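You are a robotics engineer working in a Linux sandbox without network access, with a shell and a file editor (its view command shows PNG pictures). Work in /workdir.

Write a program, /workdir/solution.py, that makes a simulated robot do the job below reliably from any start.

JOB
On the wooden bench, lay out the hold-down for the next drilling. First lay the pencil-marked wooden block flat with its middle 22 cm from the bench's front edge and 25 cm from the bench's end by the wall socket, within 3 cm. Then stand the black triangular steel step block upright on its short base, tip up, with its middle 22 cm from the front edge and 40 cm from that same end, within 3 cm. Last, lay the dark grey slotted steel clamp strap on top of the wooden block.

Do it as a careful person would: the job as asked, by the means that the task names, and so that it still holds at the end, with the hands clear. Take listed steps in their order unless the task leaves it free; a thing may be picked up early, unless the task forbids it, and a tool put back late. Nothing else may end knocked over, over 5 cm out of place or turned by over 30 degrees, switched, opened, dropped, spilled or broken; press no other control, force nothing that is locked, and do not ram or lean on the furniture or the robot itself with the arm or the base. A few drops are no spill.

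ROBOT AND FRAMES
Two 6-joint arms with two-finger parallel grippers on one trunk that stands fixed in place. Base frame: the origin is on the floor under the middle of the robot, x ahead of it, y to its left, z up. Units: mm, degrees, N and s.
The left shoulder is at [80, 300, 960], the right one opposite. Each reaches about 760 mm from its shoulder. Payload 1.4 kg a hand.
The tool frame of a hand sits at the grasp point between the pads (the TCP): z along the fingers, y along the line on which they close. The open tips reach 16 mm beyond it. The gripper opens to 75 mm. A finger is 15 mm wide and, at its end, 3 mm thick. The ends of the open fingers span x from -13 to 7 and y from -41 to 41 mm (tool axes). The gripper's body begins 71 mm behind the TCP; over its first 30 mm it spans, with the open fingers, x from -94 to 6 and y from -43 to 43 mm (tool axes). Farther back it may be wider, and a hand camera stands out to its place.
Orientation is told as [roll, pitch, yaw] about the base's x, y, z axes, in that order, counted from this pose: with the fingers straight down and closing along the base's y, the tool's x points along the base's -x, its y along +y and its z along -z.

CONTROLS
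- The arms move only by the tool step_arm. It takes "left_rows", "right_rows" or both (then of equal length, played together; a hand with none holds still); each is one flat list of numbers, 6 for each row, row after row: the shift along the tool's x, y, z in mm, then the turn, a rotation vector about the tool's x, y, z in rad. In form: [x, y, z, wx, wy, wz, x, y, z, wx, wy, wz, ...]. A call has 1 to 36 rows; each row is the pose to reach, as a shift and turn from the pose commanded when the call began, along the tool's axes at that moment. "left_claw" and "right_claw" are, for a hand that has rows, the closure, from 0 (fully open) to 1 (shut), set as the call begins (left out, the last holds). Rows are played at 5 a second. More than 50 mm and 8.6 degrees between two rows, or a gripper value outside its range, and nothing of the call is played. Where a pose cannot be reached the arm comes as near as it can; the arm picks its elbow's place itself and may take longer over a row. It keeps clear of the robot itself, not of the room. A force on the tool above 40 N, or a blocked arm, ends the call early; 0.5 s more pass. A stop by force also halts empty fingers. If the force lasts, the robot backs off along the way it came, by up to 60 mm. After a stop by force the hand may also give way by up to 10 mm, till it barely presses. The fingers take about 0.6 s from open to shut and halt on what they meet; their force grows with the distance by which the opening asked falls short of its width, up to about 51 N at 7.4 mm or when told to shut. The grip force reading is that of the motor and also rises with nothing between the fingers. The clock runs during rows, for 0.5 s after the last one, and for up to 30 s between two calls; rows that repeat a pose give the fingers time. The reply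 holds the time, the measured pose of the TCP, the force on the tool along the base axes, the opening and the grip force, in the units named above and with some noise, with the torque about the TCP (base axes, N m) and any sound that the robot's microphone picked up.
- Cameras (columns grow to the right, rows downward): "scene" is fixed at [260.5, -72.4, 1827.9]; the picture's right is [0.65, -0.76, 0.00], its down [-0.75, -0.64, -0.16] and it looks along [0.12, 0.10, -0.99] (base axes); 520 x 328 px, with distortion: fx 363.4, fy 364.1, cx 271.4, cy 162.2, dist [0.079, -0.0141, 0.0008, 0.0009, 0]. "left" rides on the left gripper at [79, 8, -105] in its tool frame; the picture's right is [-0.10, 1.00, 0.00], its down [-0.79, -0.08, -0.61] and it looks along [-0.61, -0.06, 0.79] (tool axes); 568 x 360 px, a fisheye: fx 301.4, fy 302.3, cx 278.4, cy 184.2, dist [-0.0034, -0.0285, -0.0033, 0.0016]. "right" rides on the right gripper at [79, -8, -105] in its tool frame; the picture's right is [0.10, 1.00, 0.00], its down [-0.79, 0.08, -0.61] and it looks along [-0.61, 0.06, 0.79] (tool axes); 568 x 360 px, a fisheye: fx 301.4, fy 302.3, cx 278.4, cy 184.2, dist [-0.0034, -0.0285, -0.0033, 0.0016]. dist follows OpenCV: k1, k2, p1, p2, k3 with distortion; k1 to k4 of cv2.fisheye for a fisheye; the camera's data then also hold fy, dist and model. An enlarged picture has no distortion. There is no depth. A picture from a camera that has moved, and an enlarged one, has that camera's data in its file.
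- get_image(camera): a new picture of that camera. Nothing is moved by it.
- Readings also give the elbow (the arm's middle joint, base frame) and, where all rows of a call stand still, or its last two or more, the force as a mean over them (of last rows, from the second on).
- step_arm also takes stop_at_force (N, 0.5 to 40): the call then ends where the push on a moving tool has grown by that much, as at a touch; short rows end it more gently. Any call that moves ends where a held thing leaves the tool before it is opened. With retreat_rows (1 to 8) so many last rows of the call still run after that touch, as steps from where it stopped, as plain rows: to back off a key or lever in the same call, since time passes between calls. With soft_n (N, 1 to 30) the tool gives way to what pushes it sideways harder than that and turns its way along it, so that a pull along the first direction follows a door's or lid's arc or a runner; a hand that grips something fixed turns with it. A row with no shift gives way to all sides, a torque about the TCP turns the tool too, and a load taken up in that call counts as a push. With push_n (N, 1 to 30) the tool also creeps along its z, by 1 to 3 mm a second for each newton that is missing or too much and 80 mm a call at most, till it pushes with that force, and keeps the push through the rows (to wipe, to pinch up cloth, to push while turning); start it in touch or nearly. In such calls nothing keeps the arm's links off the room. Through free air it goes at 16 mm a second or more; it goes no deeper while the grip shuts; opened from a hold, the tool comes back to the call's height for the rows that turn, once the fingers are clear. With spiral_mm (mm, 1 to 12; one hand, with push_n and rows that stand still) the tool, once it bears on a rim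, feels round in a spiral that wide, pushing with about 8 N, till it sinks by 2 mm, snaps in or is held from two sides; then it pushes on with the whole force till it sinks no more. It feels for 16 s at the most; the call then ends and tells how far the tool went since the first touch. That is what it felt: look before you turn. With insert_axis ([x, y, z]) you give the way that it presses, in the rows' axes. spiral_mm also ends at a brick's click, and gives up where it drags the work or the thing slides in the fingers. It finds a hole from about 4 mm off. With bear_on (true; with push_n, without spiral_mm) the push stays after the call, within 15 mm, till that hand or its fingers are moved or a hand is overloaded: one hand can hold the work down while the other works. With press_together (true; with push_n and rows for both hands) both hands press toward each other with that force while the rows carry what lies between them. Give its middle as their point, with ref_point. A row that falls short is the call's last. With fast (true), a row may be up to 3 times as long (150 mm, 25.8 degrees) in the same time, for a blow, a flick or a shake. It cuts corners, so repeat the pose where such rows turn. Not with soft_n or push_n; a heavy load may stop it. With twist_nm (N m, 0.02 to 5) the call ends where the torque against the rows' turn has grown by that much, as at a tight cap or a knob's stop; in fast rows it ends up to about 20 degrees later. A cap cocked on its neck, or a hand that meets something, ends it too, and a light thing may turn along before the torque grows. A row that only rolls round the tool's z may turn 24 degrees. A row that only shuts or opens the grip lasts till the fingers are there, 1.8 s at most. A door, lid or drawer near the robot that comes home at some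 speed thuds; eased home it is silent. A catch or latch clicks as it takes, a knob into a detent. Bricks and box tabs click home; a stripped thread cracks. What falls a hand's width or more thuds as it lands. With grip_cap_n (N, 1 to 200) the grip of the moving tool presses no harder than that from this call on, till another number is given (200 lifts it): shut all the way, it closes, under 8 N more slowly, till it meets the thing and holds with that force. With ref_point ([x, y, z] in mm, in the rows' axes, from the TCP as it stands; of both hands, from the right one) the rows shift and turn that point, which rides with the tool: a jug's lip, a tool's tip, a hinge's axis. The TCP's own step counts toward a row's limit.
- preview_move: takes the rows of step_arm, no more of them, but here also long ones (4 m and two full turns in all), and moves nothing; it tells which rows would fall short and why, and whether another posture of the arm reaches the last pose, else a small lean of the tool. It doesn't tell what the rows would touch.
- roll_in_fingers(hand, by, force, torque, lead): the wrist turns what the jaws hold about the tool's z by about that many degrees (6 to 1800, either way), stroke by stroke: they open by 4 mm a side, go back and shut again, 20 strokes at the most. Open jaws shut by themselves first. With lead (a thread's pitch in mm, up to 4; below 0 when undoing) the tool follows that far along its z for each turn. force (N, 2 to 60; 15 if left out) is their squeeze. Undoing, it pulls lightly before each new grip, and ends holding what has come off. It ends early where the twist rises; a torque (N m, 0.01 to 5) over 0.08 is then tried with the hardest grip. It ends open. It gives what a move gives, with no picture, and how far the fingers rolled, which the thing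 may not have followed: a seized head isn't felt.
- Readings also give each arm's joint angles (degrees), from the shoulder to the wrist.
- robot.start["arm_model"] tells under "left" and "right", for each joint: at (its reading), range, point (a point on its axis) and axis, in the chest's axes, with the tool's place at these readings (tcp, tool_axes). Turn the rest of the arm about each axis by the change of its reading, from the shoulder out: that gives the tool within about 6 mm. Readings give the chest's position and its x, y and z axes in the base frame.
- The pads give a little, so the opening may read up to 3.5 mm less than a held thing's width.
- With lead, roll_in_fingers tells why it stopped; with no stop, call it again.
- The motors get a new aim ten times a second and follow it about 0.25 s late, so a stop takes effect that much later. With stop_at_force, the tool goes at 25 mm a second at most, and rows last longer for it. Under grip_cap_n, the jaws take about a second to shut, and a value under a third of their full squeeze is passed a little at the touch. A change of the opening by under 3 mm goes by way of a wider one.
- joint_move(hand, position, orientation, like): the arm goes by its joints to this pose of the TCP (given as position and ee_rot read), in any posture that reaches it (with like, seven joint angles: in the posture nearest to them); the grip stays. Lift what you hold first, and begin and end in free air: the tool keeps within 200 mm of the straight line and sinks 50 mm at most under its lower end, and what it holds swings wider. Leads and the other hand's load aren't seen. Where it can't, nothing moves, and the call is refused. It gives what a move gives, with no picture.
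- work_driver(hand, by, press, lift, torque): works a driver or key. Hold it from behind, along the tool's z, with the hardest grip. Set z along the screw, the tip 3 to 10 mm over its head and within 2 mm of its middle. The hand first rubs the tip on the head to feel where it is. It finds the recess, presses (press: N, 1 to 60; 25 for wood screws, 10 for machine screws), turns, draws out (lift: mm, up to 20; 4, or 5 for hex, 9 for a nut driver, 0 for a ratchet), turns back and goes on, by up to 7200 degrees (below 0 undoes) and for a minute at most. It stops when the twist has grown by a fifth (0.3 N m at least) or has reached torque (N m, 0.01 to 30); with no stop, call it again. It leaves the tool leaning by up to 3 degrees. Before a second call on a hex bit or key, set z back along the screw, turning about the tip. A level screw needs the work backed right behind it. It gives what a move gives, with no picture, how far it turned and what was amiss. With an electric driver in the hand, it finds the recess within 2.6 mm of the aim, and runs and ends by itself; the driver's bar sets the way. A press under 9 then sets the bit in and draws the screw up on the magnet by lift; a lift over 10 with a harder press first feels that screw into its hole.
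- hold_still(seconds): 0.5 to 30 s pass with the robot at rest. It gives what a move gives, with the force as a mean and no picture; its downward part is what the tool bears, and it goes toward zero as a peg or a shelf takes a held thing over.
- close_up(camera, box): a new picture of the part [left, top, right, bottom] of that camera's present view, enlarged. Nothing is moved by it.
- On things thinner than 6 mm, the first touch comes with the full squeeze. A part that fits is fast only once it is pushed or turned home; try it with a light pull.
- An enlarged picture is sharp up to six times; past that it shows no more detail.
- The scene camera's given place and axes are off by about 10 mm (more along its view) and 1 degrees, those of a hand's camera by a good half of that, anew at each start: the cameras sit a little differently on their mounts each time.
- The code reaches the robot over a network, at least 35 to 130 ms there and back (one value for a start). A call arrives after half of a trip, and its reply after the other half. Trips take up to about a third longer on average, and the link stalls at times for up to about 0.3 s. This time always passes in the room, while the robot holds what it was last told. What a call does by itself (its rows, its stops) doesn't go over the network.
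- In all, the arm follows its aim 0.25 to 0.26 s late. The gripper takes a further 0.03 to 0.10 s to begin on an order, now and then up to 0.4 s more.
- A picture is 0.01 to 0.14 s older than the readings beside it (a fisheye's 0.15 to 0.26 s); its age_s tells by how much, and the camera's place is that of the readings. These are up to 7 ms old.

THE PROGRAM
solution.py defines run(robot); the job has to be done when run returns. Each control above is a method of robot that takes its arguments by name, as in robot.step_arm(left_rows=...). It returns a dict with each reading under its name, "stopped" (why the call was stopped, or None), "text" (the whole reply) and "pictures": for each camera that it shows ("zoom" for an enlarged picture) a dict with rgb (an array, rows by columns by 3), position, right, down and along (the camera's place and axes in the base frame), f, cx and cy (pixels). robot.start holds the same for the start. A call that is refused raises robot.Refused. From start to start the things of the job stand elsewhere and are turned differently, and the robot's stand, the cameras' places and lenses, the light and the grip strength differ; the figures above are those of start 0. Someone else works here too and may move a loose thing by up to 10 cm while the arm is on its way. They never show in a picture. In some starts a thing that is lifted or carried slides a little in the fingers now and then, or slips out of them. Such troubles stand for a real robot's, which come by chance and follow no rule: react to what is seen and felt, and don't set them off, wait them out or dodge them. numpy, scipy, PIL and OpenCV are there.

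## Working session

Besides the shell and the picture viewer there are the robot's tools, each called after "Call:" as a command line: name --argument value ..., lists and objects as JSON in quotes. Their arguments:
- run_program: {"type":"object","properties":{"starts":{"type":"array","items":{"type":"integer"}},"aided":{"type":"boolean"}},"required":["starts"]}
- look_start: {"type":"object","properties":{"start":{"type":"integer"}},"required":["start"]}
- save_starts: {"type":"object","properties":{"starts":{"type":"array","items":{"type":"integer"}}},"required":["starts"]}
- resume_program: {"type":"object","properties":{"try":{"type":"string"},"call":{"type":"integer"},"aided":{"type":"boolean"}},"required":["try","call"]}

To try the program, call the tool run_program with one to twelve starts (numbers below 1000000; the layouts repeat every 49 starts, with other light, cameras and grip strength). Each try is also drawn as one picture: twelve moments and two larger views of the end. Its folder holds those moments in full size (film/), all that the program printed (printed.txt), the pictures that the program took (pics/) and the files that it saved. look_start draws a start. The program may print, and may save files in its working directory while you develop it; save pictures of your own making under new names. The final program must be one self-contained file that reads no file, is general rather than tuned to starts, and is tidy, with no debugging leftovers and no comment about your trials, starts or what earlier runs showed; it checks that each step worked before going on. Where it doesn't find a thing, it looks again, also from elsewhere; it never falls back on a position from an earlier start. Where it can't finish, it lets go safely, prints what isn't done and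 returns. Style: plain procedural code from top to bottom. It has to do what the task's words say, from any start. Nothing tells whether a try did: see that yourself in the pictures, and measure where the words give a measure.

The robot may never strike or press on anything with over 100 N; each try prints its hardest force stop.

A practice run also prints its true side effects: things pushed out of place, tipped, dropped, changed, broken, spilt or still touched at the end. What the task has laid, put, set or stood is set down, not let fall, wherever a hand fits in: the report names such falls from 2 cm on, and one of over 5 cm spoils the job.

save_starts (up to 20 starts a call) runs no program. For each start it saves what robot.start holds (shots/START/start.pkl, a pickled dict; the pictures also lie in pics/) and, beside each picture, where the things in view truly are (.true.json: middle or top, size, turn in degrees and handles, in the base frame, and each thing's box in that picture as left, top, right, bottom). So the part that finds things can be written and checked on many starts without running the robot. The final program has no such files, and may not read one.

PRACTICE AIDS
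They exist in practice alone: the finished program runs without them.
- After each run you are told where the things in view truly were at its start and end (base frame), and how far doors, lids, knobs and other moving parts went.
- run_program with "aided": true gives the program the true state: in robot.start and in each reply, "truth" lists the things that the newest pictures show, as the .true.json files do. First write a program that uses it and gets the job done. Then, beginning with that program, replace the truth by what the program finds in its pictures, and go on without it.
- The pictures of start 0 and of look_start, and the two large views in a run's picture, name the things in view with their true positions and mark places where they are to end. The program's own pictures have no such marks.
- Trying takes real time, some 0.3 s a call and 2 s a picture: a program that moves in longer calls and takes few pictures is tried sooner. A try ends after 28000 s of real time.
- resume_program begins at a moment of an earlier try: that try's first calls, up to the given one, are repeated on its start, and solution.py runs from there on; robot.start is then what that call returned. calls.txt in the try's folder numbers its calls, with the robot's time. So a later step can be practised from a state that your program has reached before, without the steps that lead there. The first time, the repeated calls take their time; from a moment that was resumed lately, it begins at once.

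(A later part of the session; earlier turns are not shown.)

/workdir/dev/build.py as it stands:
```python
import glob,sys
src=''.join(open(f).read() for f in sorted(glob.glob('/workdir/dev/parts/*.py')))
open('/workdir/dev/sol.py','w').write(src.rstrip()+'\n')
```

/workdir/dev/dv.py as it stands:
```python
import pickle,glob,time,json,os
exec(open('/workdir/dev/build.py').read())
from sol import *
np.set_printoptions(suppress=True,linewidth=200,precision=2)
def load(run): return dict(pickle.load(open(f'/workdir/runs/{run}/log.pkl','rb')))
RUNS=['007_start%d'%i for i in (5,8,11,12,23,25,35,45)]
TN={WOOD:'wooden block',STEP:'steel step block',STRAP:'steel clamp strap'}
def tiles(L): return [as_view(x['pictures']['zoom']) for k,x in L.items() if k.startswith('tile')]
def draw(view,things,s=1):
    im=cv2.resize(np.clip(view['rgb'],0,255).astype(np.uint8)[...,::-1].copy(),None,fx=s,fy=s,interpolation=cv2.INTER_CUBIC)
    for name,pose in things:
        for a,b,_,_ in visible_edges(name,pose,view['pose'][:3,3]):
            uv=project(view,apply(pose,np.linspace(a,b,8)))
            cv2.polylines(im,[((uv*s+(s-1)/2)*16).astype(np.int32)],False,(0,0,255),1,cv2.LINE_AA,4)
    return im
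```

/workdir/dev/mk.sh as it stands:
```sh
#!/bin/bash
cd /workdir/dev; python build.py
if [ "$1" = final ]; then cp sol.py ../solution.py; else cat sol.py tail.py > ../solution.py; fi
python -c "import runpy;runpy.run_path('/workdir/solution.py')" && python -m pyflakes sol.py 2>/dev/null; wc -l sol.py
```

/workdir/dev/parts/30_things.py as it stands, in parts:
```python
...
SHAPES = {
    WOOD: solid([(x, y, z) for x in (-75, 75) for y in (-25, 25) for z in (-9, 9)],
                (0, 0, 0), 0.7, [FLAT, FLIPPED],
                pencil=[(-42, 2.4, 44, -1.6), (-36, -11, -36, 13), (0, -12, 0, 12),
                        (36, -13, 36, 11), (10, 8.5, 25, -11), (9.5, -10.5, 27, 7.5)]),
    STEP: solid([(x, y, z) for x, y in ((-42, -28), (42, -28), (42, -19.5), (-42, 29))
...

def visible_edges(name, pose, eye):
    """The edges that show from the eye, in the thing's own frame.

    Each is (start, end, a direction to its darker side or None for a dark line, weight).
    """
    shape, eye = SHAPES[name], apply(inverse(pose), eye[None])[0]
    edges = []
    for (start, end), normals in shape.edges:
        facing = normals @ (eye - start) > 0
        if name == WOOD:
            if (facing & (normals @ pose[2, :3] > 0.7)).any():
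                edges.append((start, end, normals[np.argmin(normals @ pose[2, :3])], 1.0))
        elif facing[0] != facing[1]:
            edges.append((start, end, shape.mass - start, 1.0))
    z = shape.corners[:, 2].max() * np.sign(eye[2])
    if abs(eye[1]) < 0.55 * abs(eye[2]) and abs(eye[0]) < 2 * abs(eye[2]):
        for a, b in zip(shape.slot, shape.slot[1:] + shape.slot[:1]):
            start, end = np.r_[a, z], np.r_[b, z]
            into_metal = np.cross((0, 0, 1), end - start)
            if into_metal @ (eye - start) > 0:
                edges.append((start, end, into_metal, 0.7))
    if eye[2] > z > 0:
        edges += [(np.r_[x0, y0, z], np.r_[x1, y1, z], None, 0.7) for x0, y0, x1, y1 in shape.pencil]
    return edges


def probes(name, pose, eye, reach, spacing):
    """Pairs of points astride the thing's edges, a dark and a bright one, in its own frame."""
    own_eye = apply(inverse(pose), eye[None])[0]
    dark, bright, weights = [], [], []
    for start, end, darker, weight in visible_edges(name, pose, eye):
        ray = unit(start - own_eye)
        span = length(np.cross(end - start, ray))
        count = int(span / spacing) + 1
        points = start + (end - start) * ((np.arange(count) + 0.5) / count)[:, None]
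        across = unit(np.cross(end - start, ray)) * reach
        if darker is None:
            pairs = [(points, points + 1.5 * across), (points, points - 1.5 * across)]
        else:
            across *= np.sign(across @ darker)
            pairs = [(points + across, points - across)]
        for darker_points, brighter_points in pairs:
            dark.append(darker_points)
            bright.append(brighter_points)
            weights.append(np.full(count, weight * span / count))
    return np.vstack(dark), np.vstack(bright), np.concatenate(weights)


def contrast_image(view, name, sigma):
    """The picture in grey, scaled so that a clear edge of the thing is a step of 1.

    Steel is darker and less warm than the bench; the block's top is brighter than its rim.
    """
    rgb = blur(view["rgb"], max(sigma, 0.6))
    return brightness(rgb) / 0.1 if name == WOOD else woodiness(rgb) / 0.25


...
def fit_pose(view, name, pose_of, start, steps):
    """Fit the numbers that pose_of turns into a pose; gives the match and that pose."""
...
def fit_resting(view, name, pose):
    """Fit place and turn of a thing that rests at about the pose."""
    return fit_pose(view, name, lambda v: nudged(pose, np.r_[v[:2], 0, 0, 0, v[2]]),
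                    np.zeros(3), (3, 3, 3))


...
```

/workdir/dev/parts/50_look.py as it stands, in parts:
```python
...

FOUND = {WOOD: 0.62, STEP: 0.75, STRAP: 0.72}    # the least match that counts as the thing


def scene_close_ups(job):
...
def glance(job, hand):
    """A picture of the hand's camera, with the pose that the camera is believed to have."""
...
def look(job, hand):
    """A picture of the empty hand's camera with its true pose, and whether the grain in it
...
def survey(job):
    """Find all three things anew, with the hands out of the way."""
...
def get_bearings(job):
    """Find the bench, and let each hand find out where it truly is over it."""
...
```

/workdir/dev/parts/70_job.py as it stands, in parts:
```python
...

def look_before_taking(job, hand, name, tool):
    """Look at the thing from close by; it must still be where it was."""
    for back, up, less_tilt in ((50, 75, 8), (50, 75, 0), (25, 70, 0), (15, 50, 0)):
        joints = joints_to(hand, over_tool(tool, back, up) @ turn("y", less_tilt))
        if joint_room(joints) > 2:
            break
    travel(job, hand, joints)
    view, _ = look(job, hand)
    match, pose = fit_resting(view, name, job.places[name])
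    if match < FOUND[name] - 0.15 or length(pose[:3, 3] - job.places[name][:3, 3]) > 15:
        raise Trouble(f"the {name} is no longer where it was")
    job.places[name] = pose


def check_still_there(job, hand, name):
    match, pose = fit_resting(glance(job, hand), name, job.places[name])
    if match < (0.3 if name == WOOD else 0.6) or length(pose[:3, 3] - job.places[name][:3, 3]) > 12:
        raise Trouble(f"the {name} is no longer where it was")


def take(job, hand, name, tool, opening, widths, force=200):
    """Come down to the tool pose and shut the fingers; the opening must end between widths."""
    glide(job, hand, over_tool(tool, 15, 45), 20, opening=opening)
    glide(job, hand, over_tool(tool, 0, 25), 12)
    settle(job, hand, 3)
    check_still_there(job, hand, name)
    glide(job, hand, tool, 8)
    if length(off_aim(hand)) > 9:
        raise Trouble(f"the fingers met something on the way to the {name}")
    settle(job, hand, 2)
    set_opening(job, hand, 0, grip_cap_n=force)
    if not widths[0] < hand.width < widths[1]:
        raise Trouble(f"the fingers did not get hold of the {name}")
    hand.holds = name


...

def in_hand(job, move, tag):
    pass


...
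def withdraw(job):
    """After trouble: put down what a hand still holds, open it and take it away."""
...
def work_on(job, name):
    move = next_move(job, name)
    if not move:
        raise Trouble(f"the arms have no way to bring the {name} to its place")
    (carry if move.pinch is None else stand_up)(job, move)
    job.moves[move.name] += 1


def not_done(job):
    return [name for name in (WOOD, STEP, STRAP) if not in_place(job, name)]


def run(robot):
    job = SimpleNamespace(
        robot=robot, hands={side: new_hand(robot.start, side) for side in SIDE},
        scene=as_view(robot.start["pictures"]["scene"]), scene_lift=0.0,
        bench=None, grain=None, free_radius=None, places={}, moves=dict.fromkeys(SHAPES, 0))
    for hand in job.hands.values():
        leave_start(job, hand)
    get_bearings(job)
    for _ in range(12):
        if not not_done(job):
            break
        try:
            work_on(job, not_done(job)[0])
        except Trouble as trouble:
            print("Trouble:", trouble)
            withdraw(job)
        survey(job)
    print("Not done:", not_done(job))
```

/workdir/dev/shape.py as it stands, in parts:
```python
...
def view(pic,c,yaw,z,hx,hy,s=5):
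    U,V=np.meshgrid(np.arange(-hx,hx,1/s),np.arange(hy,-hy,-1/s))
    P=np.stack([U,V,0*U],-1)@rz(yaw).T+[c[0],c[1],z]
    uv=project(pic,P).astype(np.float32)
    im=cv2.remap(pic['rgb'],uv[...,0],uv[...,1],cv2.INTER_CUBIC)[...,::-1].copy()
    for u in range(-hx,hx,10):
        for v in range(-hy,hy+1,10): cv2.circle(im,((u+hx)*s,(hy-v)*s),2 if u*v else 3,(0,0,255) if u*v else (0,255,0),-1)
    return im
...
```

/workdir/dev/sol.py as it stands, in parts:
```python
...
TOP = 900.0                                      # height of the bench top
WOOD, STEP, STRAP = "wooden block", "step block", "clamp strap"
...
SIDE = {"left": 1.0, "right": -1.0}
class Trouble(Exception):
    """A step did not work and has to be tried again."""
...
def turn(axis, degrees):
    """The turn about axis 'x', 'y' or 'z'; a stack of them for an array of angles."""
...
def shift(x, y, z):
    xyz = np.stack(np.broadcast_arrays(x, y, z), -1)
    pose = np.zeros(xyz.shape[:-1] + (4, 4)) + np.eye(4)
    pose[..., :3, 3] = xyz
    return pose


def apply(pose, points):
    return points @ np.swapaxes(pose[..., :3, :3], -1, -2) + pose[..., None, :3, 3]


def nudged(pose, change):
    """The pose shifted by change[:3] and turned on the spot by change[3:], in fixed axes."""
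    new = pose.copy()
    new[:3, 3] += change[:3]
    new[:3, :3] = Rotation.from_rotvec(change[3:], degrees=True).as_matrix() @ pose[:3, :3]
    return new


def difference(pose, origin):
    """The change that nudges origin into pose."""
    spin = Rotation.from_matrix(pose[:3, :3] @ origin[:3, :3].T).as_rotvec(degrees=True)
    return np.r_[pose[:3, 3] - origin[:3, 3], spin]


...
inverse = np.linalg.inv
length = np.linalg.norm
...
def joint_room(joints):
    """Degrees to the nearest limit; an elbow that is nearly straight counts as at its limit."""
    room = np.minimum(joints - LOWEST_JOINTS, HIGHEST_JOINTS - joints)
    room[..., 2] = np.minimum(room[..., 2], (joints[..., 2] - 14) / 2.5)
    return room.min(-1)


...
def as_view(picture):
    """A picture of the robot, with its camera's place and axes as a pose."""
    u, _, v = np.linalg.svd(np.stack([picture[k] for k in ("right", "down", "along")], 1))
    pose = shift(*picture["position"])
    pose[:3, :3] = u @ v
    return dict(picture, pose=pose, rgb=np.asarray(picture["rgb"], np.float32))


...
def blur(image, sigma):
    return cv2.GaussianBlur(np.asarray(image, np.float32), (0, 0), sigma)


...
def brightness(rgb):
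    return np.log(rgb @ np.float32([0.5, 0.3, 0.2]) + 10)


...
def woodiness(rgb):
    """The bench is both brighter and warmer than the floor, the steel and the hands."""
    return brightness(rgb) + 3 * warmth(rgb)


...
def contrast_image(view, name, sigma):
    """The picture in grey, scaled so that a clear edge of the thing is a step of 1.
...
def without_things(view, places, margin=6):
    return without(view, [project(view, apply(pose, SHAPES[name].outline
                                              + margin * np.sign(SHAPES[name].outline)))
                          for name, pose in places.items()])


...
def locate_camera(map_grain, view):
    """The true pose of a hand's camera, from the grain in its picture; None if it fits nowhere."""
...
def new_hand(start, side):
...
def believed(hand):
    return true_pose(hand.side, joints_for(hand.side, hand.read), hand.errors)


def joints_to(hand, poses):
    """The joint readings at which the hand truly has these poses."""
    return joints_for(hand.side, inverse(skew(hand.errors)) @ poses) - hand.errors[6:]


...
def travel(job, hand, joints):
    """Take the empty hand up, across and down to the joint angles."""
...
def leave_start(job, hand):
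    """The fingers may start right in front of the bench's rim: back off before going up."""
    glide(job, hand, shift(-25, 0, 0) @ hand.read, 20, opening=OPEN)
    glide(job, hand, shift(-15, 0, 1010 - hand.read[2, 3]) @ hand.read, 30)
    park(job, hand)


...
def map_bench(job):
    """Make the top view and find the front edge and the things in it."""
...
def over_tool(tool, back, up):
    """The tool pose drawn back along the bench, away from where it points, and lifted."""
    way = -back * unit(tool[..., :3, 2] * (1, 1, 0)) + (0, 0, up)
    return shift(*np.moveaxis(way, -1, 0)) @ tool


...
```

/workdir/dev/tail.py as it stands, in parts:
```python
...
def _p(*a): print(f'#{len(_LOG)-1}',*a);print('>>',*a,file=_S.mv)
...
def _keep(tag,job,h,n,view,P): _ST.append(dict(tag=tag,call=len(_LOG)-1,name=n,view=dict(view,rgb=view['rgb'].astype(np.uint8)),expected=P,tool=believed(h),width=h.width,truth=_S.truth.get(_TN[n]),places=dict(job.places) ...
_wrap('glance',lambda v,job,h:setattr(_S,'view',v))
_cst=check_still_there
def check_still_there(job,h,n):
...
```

View /tmp/a.png

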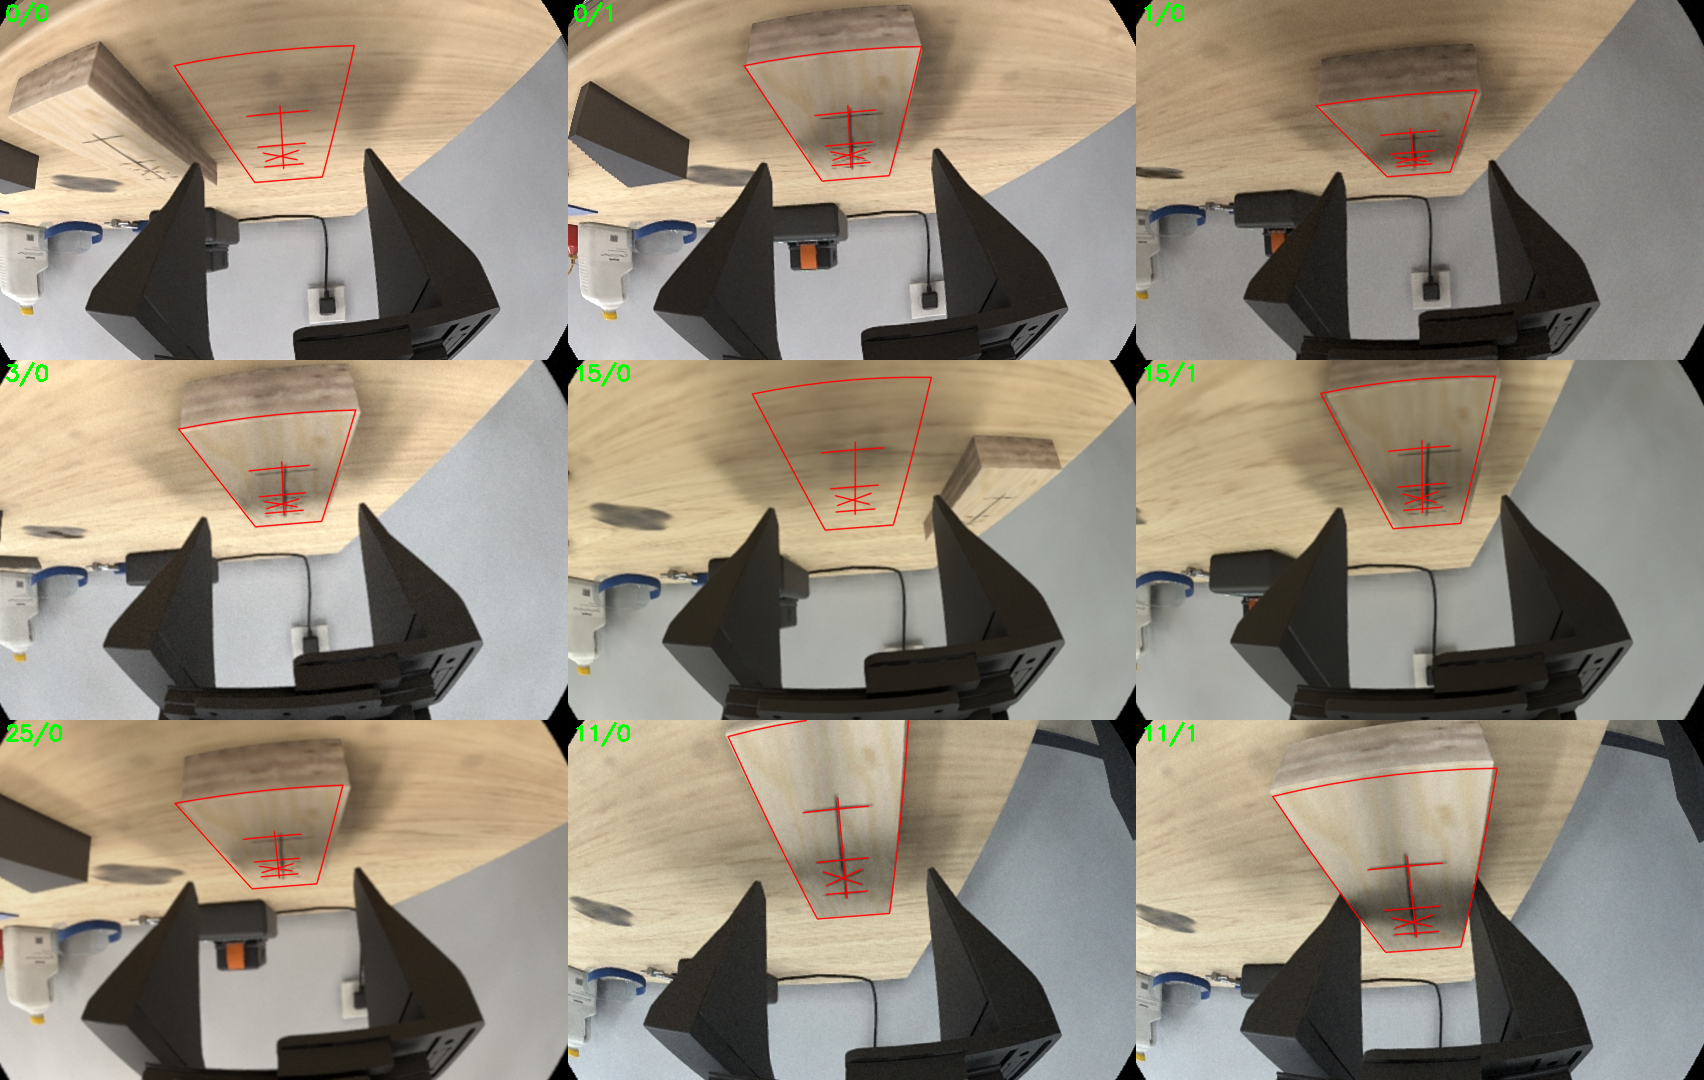

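```bash
cd /workdir/dev; cat > t_st.py <<'E'
from dv import *
import sys
ims=[]
for d,i in [('0',0),('0',1),('1',0),('3',0),('15',0),('15',1),('25',0),('11',0),('11',1)]:
    s=pickle.load(open(f'../runs/020_start{d}/st.pkl','rb'))[i]
    rgb=blur(s['view']['rgb'],1.5)
    w=np.log((rgb[...,1]+4)/(rgb[...,2]+4))
    m=np.percentile(w,75)
    im=np.clip((w-m)*700+190,0,255).astype(np.uint8)
    im=cv2.cvtColor(im,cv2.COLOR_GRAY2BGR)
    cv2.putText(im,f"{d}/{i}",(5,20),0,0.7,(0,255,0),2)
    ims.append(cv2.resize(im,None,fx=.7,fy=.7))
cv2.imwrite('/tmp/a.png',np.vstack([np.hstack(ims[i:i+3]) for i in (0,3,6)]))
E
python t_st.py
```

```text
(no output)
```

View /tmp/a.png

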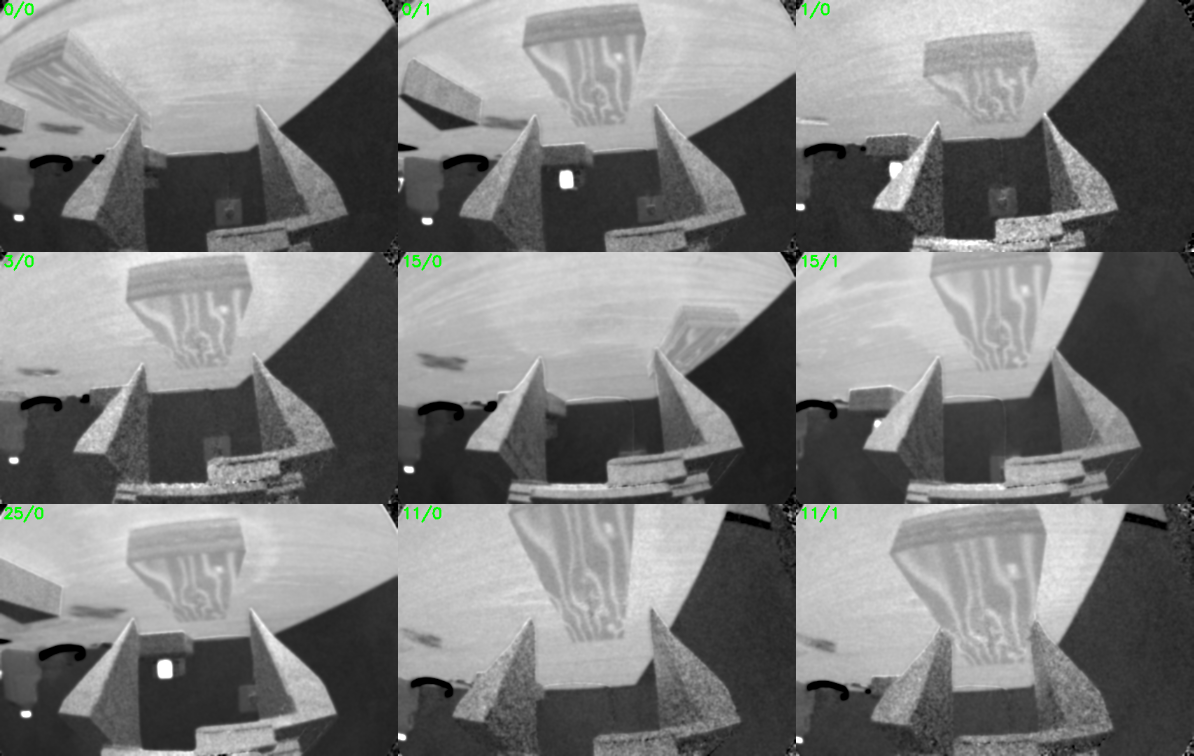

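```bash
cd /workdir/dev; python - <<'E'
import re
p='parts/30_things.py';s=open(p).read()
s=s.replace('''    shape, eye = SHAPES[name], apply(inverse(pose), eye[None])[0]
    edges = []
    for (start, end), normals in shape.edges:
        facing = normals @ (eye - start) > 0
        if name == WOOD:
''','''    shape, by_top = SHAPES[name], name == WOOD and is_far(eye)
    eye, edges = apply(inverse(pose), eye[None])[0], []
    for (start, end), normals in shape.edges:
        facing = normals @ (eye - start) > 0
        if by_top:
''')
s=s.replace("    if eye[2] > z > 0:\n        edges +=","    if by_top and eye[2] > 0:\n        edges +=")
s=s.replace('''def visible_edges(''','''def is_far(eye):
    return eye[2] > TOP + 600


def visible_edges(''')
s=s.replace('''    Steel is darker and less warm than the bench; the block's top is brighter than its rim.
    """
    rgb = blur(view["rgb"], max(sigma, 0.6))
    return brightness(rgb) / 0.1 if name == WOOD else woodiness(rgb) / 0.25
''','''    Steel is darker and less warm than the bench. From afar, the wooden block's top is brighter
    than its rim; from near by, in the hand's shadow, the whole block is less yellow than the bench.
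    """
    rgb = blur(view["rgb"], max(sigma, 0.6))
    if name != WOOD:
        return woodiness(rgb) / 0.25
    if is_far(view["pose"][:3, 3]):
        return brightness(rgb) / 0.1
    return np.log((rgb[..., 1] + 4) / (rgb[..., 2] + 4)) / 0.03
''')
open(p,'w').write(s)
E
cat > t_st.py <<'E'
from dv import *
import sys
for d in sorted(glob.glob('../runs/020*/st.pkl')):
    S=pickle.load(open(d,'rb'))
    for i,s in enumerate(S[:3]):
        v=dict(s['view'],rgb=s['view']['rgb'].astype(np.float32))
        out=[]
        for dx,dy in ((0,0),(30,0),(-30,0),(55,0),(-55,0),(0,30),(0,-50)):
            E=s['expected']@shift(dx,dy,0)
            m,P=fit_resting(v,s['name'],E)
            out.append('%.2f/%2.0f'%(m,length(P[:3,3]-E[:3,3])))
        print(d[8:19],i,s['tag'],' '.join(out))
E
python t_st.py
```

```text
020_start0/ 0 pre 0.08/ 8 0.08/ 7 0.03/12 0.02/ 3 0.07/10 0.03/ 8 0.19/18
020_start0/ 1 pre 0.74/ 1 0.30/ 5 0.51/ 2 0.31/ 2 0.54/20 0.17/ 9 0.10/ 6
020_start0/ 2 pre 0.67/ 5 0.32/ 1 0.51/ 2 0.36/ 1 0.55/17 0.07/ 6 0.20/14
020_start1/ 0 pre 0.47/ 4 0.35/ 6 0.23/ 1 0.36/22 0.28/16 0.31/14 0.21/ 6
020_start1/ 1 pre 0.45/ 5 0.32/ 6 0.28/ 3 0.19/ 7 0.31/14 0.14/43 0.19/ 5
020_start1/ 2 pre 0.48/ 4 0.31/ 5 0.18/ 3 0.19/ 1 0.30/ 9 0.33/13 0.21/11
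020_start11 0 pre 0.77/ 1 0.41/ 8 0.66/ 9 0.42/15 0.70/ 3 0.20/ 4 0.19/ 1
020_start11 1 lifted 0.73/ 2 0.17/ 2 0.61/ 1 0.25/ 8 0.57/ 2 0.19/10 0.12/ 1
020_start11 2 arrived 0.43/ 9 0.26/ 9 0.29/ 6 0.27/ 4 0.34/ 5 0.11/13 0.15/ 5
020_start15 0 pre 0.06/ 2 0.03/ 6 0.04/15 0.11/ 6 0.05/20 0.07/11 0.05/ 8
020_start15 1 pre 0.63/ 4 0.28/ 6 0.62/13 0.32/ 5 0.62/ 5 0.18/ 4 0.17/ 3
020_start15 2 pre 0.63/ 4 0.31/ 2 0.62/15 0.33/ 5 0.63/ 4 0.21/ 4 0.15/ 3
020_start25 0 pre 0.70/ 3 0.37/ 3 0.38/16 0.21/ 8 0.68/56 0.22/ 7 0.10/ 4
020_start25 1 pre 0.72/ 3 0.35/ 2 0.42/ 3 0.73/54 0.40/44 0.21/ 8 0.10/ 5
020_start25 2 pre 0.71/ 2 0.36/ 2 0.41/ 9 0.25/ 8 0.39/ 5 0.19/ 8 0.10/ 5
020_start3/ 0 pre 0.50/ 6 0.51/24 0.36/ 3 0.27/ 6 0.34/ 5 0.22/ 6 0.14/ 7
020_start3/ 1 pre 0.52/ 6 0.52/25 0.34/ 9 0.21/ 9 0.36/ 4 0.23/ 5 0.18/ 3
020_start3/ 2 pre 0.50/ 6 0.51/24 0.36/ 3 0.23/12 0.36/ 2 0.29/ 8 0.14/ 8
```

```bash
cd /workdir/dev; cat > t_st.py <<'E'
from dv import *
import sys
ims=[]
for d,i in [('0',1),('1',0),('3',0),('15',1),('25',0),('11',2)]:
    s=pickle.load(open(f'../runs/020_start{d}/st.pkl','rb'))[i]
    v=dict(s['view'],rgb=s['view']['rgb'].astype(np.float32))
    m,P=fit_resting(v,s['name'],s['expected'])
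    w=contrast_image(v,WOOD,1.5)
    g=np.clip((w-np.percentile(w,75))*21+190,0,255)
    im=draw(dict(v,rgb=np.dstack([g]*3)),[(WOOD,P)],2)[:480,250:950].copy()
    cv2.putText(im,f"{d}/{i} {m:.2f}",(5,20),0,0.7,(0,255,0),2)
    ims.append(cv2.resize(im,None,fx=.7,fy=.7,interpolation=cv2.INTER_AREA))
cv2.imwrite('/tmp/a.png',np.vstack([np.hstack(ims[i:i+3]) for i in (0,3)]))
E
python t_st.py
```

```text
(no output)
```

View /tmp/a.png

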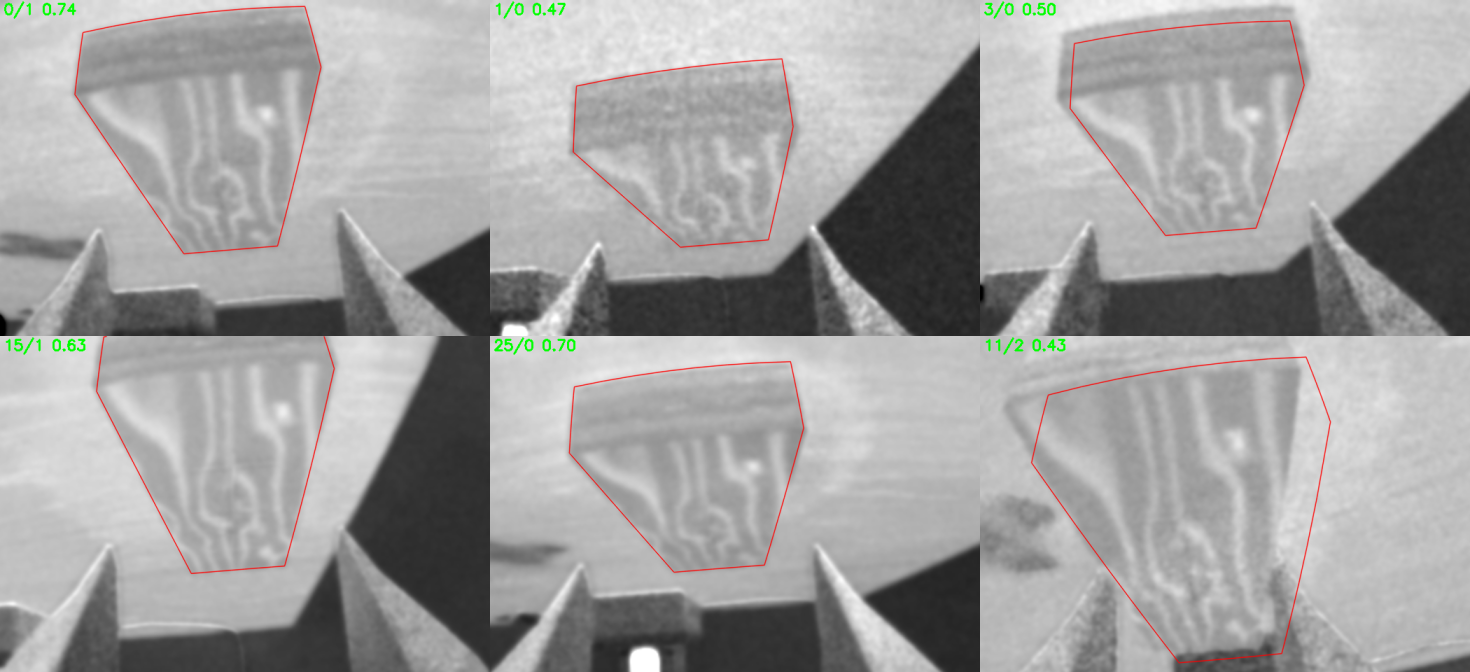

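```bash
cd /workdir/dev; python - <<'E'
p='parts/30_things.py';s=open(p).read()
s=s.replace("weights.append(np.full(count, weight * span / count))","weights.append(weight * span / count / length(points - own_eye, axis=1))")
open(p,'w').write(s)
E
cat > t_st.py <<'E'
from dv import *
import sys
def fit_close(view,name,pose):
    return fit_pose(view,name,lambda v:nudged(pose,np.r_[v[:2],6*np.tanh(v[3]/6),0,0,v[2]]),np.zeros(4),(3,3,3,3))
for d in sorted(glob.glob('../runs/020*/st.pkl')):
    S=pickle.load(open(d,'rb'))
    for i,s in enumerate(S[:2] if '11' not in d else S):
        v=dict(s['view'],rgb=s['view']['rgb'].astype(np.float32))
        out=[]
        for dx,dy in ((0,0),(30,0),(-30,0),(55,0),(-55,0),(80,0),(-80,0),(0,30),(0,-50)):
            E=s['expected']@shift(dx,dy,0)
            m,P=fit_close(v,s['name'],E)
            out.append('%.2f/%2.0f'%(m,length(P[:3,3]-E[:3,3])))
        print(d[8:19],i,s['tag'][:3],s['name'][:4],' '.join(out))
E
python t_st.py; cat ../runs/020_start11/out.txt | grep -v "look . True" | head -12 | cut -c1-170
```

```text
020_start0/ 0 pre wood 0.08/11 0.09/ 7 0.06/ 7 0.12/14 0.08/ 8 0.12/ 5 0.06/ 8 0.04/ 6 0.70/37
020_start0/ 1 pre wood 0.79/ 1 0.41/11 0.54/ 3 0.36/ 2 0.53/ 2 0.35/15 0.55/13 0.19/ 9 0.20/ 6
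020_start1/ 0 pre wood 0.66/ 5 0.51/11 0.25/ 3 0.31/11 0.24/ 1 0.25/22 0.24/ 5 0.40/16 0.22/ 5
020_start1/ 1 pre wood 0.69/ 3 0.49/12 0.31/ 3 0.32/13 0.28/ 7 0.25/19 0.27/ 5 0.57/28 0.18/14
020_start11 0 pre wood 0.82/ 1 0.49/11 0.75/ 3 0.49/15 0.77/ 4 0.33/ 3 0.61/ 4 0.21/ 5 0.23/10
020_start11 1 lif wood 0.78/ 2 0.52/ 6 0.70/ 3 0.25/ 6 0.54/ 1 0.23/ 9 0.49/ 3 0.16/ 6 0.18/ 7
020_start11 2 arr wood 0.59/ 7 0.42/15 0.59/ 9 0.30/10 0.58/26 0.28/ 9 0.44/ 9 0.20/ 6 0.15/10
020_start11 3 pre step 1.00/ 2 0.83/17 0.60/ 9 1.00/59 0.44/12 0.14/10 0.74/60 1.00/31 0.14/82
020_start11 4 pre step 1.00/ 1 1.00/30 0.58/13 0.26/ 6 0.59/16 0.29/ 7 0.30/ 8 1.00/31 1.00/49
020_start11 5 pre step 1.00/ 2 1.00/30 0.59/13 0.22/ 6 0.26/ 7 0.17/ 7 0.37/14 0.16/ 2 0.23/34
020_start11 6 pre step 0.91/ 5 0.59/ 4 0.56/ 3 0.47/ 3 0.48/ 3 0.22/ 8 0.34/ 4 0.54/ 9 0.62/ 3
020_start11 7 lif step 0.56/10 0.24/ 5 0.39/ 5 0.11/ 4 0.27/ 9 0.16/ 4 0.25/ 7 0.58/17 0.21/12
020_start11 8 arr step 0.99/ 3 0.28/ 8 0.37/ 4 0.16/ 9 0.40/ 5 0.12/19 0.21/21 0.86/14 0.32/ 2
020_start11 9 pre clam 0.99/ 1 0.99/39 0.99/21 0.45/ 4 0.58/17 0.51/32 0.45/ 7 0.06/ 7 0.18/45
020_start11 10 lif clam 0.93/ 7 0.38/ 4 0.77/15 0.30/ 6 0.45/ 4 0.21/ 6 0.36/ 7 0.27/48 0.36/13
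020_start11 11 arr clam 0.85/ 6 0.57/ 8 0.34/10 0.56/19 0.41/11 0.23/14 0.37/ 6 0.22/10 0.13/10
020_start15 0 pre wood 0.07/ 4 0.14/ 7 0.05/ 7 0.11/11 0.04/10 0.11/ 6 0.05/13 0.09/ 5 0.08/ 9
020_start15 1 pre wood 0.69/ 3 0.42/ 8 0.62/ 5 0.38/ 5 0.66/ 5 0.34/20 0.65/38 0.17/ 2 0.24/ 9
020_start25 0 pre wood 0.76/ 3 0.55/ 8 0.42/ 3 0.24/15 0.37/ 4 0.24/ 4 0.36/ 6 0.25/19 0.26/ 6
020_start25 1 pre wood 0.77/ 3 0.52/11 0.43/ 4 0.53/17 0.37/ 2 0.27/ 6 0.38/ 5 0.40/19 0.20/ 7
020_start3/ 0 pre wood 0.60/ 4 0.54/ 5 0.41/ 3 0.33/ 2 0.41/ 2 0.16/ 7 0.44/12 0.23/ 6 0.17/ 5
020_start3/ 1 pre wood 0.59/ 4 0.52/ 7 0.39/ 3 0.27/ 6 0.39/ 2 0.25/ 3 0.41/13 0.31/ 7 0.18/ 7
#24 bench [209.7 121.5] 43.3 lift 2
#24 PLACES strp 90,417 z0 y-155 r0 | wood 121,82 z0 y43 r0 | step 60,335 z0 y-133 r0
#24 MOVE left wood 220,250 z0 y19 r0 c0 t30  h20 1s
#31 pre 0.35 [ 1.  -1.  -1.5]
#33 took w 49.1 [ 0.4 -1.1  0.1] T[336.0, 146.0, 909.0] y45.0 t0 [900.0, 919.0]
#40 over w 48.8 [0.1 0.  5.5] T[523.0, 97.0, 910.0] y20.0 t1 [900.0, 921.0]
#41 down w 48.8 [ 0.  -0.2 15.5] T[523.0, 96.0, 909.0] y20.0 t0 [900.0, 919.0]
#52 PLACES strp 90,417 z0 y-155 r0 | wood 219,250 z0 y18 r0 | step 60,335 z0 y-133 r0
#52 PINCH right c0.1 0s
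#59 pre 1.00 [ 0.6  2.6 -0.5]
#62 took w 22.2 [-0.4 -1.  -1.5] T[470.0, -76.0, 913.0] y111.0 t90 [900.0, 925.0]
#65 over w 19.5 [-1.5 -2.2 -7.8] T[492.0, -53.0, 941.0] y-134.0 t38 [900.0, 983.0]
```

```bash
cd /workdir/dev; cat t_log.py | head -30; cat > t_st2.py <<'E'
from dv import *
import sys
def fit_close(view,name,pose):
    return fit_pose(view,name,lambda v:nudged(pose,np.r_[v[:2],6*np.tanh(v[3]/6),0,0,v[2]]),np.zeros(4),(3,3,3,3))
class Fake:
    def __init__(s,L): s.z=iter([r for n,k,r in L if n=='close_up'])
    def close_up(s,**k): return next(s.z)
def job_of(d):
    L=pickle.load(open(d+'/log.pkl','rb'));st=L[0][2]
    job=SimpleNamespace(robot=Fake(L),scene=as_view(st["pictures"]["scene"]),scene_lift=0.0,bench=None,places={})
    map_bench(job);return job
if __name__=='__main__':
  for d in sorted(glob.glob('../runs/'+sys.argv[1]+'*')):
    S=pickle.load(open(d+'/st.pkl','rb'));job=job_of(d)
    for i,s in enumerate(S[:2] if '11' not in d else S):
        if s['tag']!='pre': continue
        v=dict(s['view'],rgb=s['view']['rgb'].astype(np.float32));E=s['expected']
        m3,P3=fit_resting(v,s['name'],E);m,P=fit_close(v,s['name'],E)
        c=locate_camera(job.grain,without_things(v,s['places']))
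        o=''
        if c is not None:
            mc,Pc=fit_resting(dict(v,pose=c),s['name'],E);Pc=v['pose']@inverse(c)@Pc
            o='grain %.2f'%mc+str(difference(Pc,E))
        print(d[8:],i,s['name'][:4],'%.2f'%m3,difference(P3,E)[[0,1,5]],'%.2f'%m,difference(P,E)[[0,1,2,5]],o)
E
python t_st2.py 020
```

```text
from dv import *
import sys
L=pickle.load(open(f'/workdir/runs/{sys.argv[1]}/log.pkl','rb'))
for i in map(int,sys.argv[2:]):
    n,k,r=L[i]; print(i,n,{a:b for a,b in k.items() if 'rows' not in a}); print(r['text'][:1500]); print()
020_start0 0 wood 0.07 [ 7.55 -5.79  2.79] 0.08 [ 6.9  -5.69  5.58 -0.74] grain 0.07[11.2  -7.77  1.13  0.04 -0.07  2.02]
020_start0 1 wood 0.79 [0.78 0.86 0.37] 0.79 [0.36 0.88 0.41 0.29] grain 0.79[ 0.68  0.74  0.19  0.02 -0.15  0.21]
020_start1 0 wood 0.60 [1.58 1.27 0.41] 0.66 [-1.42  4.5   1.74  2.88] grain 0.66[-0.46  4.48  1.43  0.24 -0.13  2.93]
020_start1 1 wood 0.60 [1.27 1.63 0.14] 0.69 [-2.48  1.48  1.83 -0.09] grain 0.63[-1.07  5.76  1.39  0.02 -0.1   3.85]
020_start11 0 wood 0.81 [-0.93 -0.87  0.35] 0.82 [-0.22 -0.58 -1.1   0.37] grain 0.81[-0.32 -0.5  -0.48  0.33 -0.03  0.33]
020_start11 3 step 1.00 [ 0.55  2.5  -0.5 ] 1.00 [ 0.32  2.26  0.1  -0.45] grain 1.00[-1.42  0.41  0.81  0.1  -0.14 -0.28]
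020_start11 4 step 1.00 [-0.35  1.05 -0.55] 1.00 [-0.77  0.76  0.05 -0.55] grain 1.00[-1.54  0.04  0.29  0.18 -0.14 -0.52]
020_start11 5 step 1.00 [ 3.06 -0.02 -0.38] 1.00 [ 1.38 -1.06  0.8  -0.38] grain 1.00[ 1.47 -0.55 -0.49  0.41  0.04  0.15]
020_start11 6 step 0.91 [-1.   -2.42 -3.77] 0.91 [ -4.14  -2.19   0.58 -10.05] grain 0.91[-4.39 -1.71  0.84 -0.11 -0.23 -9.98]
020_start11 9 clam 0.99 [0.43 1.59 0.24] 0.99 [ 0.38  1.34  0.19 -0.  ] grain 0.99[-0.41  0.8   1.14  0.09 -0.03 -0.12]
020_start15 0 wood 0.06 [-0.05  2.25  1.01] 0.07 [-1.41  2.6   2.12  0.69] grain 0.07[ 5.26  1.65  1.37  0.27 -0.22 -3.33]
020_start15 1 wood 0.68 [2.92 2.27 0.46] 0.69 [0.53 2.34 1.08 0.15] grain 0.69[ 1.66  2.29  0.56 -0.12 -0.2   0.24]
020_start25 0 wood 0.75 [0.57 2.6  0.49] 0.76 [-0.19  2.72  0.54  0.44] grain 0.75[-0.73  2.8   0.87 -0.02  0.04  0.42]
020_start25 1 wood 0.77 [0.43 2.48 0.22] 0.77 [0.2  2.5  0.22 0.26] grain 0.77[ 0.05  2.53  0.35  0.06 -0.01  0.28]
020_start3 0 wood 0.70 [0.72 0.94 0.09] 0.60 [3.34 0.81 2.01 0.19] grain 0.54[ 4.85  0.75  0.75 -0.13  0.07  0.23]
020_start3 1 wood 0.55 [ 5.45  1.18 -0.31] 0.59 [ 3.14  0.88  1.36 -0.14] grain 0.55[ 5.41  1.17  0.08 -0.07 -0.01 -0.31]
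```

```bash
cd /workdir/dev; python - <<'E'
p='parts/70_job.py';s=open(p).read()
old=s[s.index('def look_before_taking'):s.index('def take(')]
new='''def confirm_place(job, view, name):
    """The thing must still be where it was; a thing that has been doubted in vain passes sooner."""
    match, pose = fit_resting(view, name, job.places[name])
    if (match < FOUND_NEAR[name] * 0.8 ** job.troubles
            or length(pose[:3, 3] - job.places[name][:3, 3]) > 13):
        raise Trouble(f"the {name} is no longer where it was")
    return pose


def look_before_taking(job, hand, name, tool):
    for back, up, less_tilt in ((50, 75, 8), (50, 75, 0), (25, 70, 0), (15, 50, 0)):
        joints = joints_to(hand, over_tool(tool, back, up) @ turn("y", less_tilt))
        if joint_room(joints) > 2:
            break
    travel(job, hand, joints)
    job.places[name] = confirm_place(job, look(job, hand)[0], name)


'''
s=s.replace(old,new)
s=s.replace("    check_still_there(job, hand, name)\n","    confirm_place(job, glance(job, hand), name)\n")
old=s[s.index('def run(robot)'):]
new='''def work(job):
    for hand in job.hands.values():
        leave_start(job, hand)
    get_bearings(job)
    for _ in range(24):
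        if not not_done(job) or job.troubles > 5:
            return
        try:
            work_on(job, not_done(job)[0])
            job.troubles = 0
        except Trouble as trouble:
            print("Trying again:", trouble)
            job.troubles += 1
            withdraw(job)
        survey(job)


def run(robot):
    job = SimpleNamespace(
        robot=robot, hands={side: new_hand(robot.start, side) for side in SIDE},
        scene=as_view(robot.start["pictures"]["scene"]), scene_lift=0.0,
        bench=None, grain=None, free_radius=None, places={},
        moves=dict.fromkeys(SHAPES, 0), troubles=0)
    work(job)
    print("Not done:", not_done(job))
'''
s=s.replace(old,new)
open(p,'w').write(s)
p='parts/50_look.py';s=open(p).read()
s=s.replace('''FOUND = {WOOD: 0.62, STEP: 0.75, STRAP: 0.72}    # the least match that counts as the thing
''','''FOUND = {WOOD: 0.62, STEP: 0.75, STRAP: 0.72}    # the least match that counts as the thing
FOUND_NEAR = {WOOD: 0.43, STEP: 0.68, STRAP: 0.68}      # the same where it was seen just before
''')
open(p,'w').write(s)
p='tail.py';s=open(p).read()
old=s[s.index('_cst=check_still_there'):s.index('def in_hand')]
new='''_cst=confirm_place
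def confirm_place(job,v,n):
    m,P=fit_resting(v,n,job.places[n]);h=min(job.hands.values(),key=lambda h:length(believed(h)[:3,3]-P[:3,3]))
    _keep('pre',job,h,n,v,job.places[n]);_p('pre %.2f'%m,difference(P,job.places[n])[[0,1,5]])
    return _cst(job,v,n)
'''
s=s.replace(old,new)
open(p,'w').write(s)
E
./mk.sh
```

```text
1503 sol.py
```

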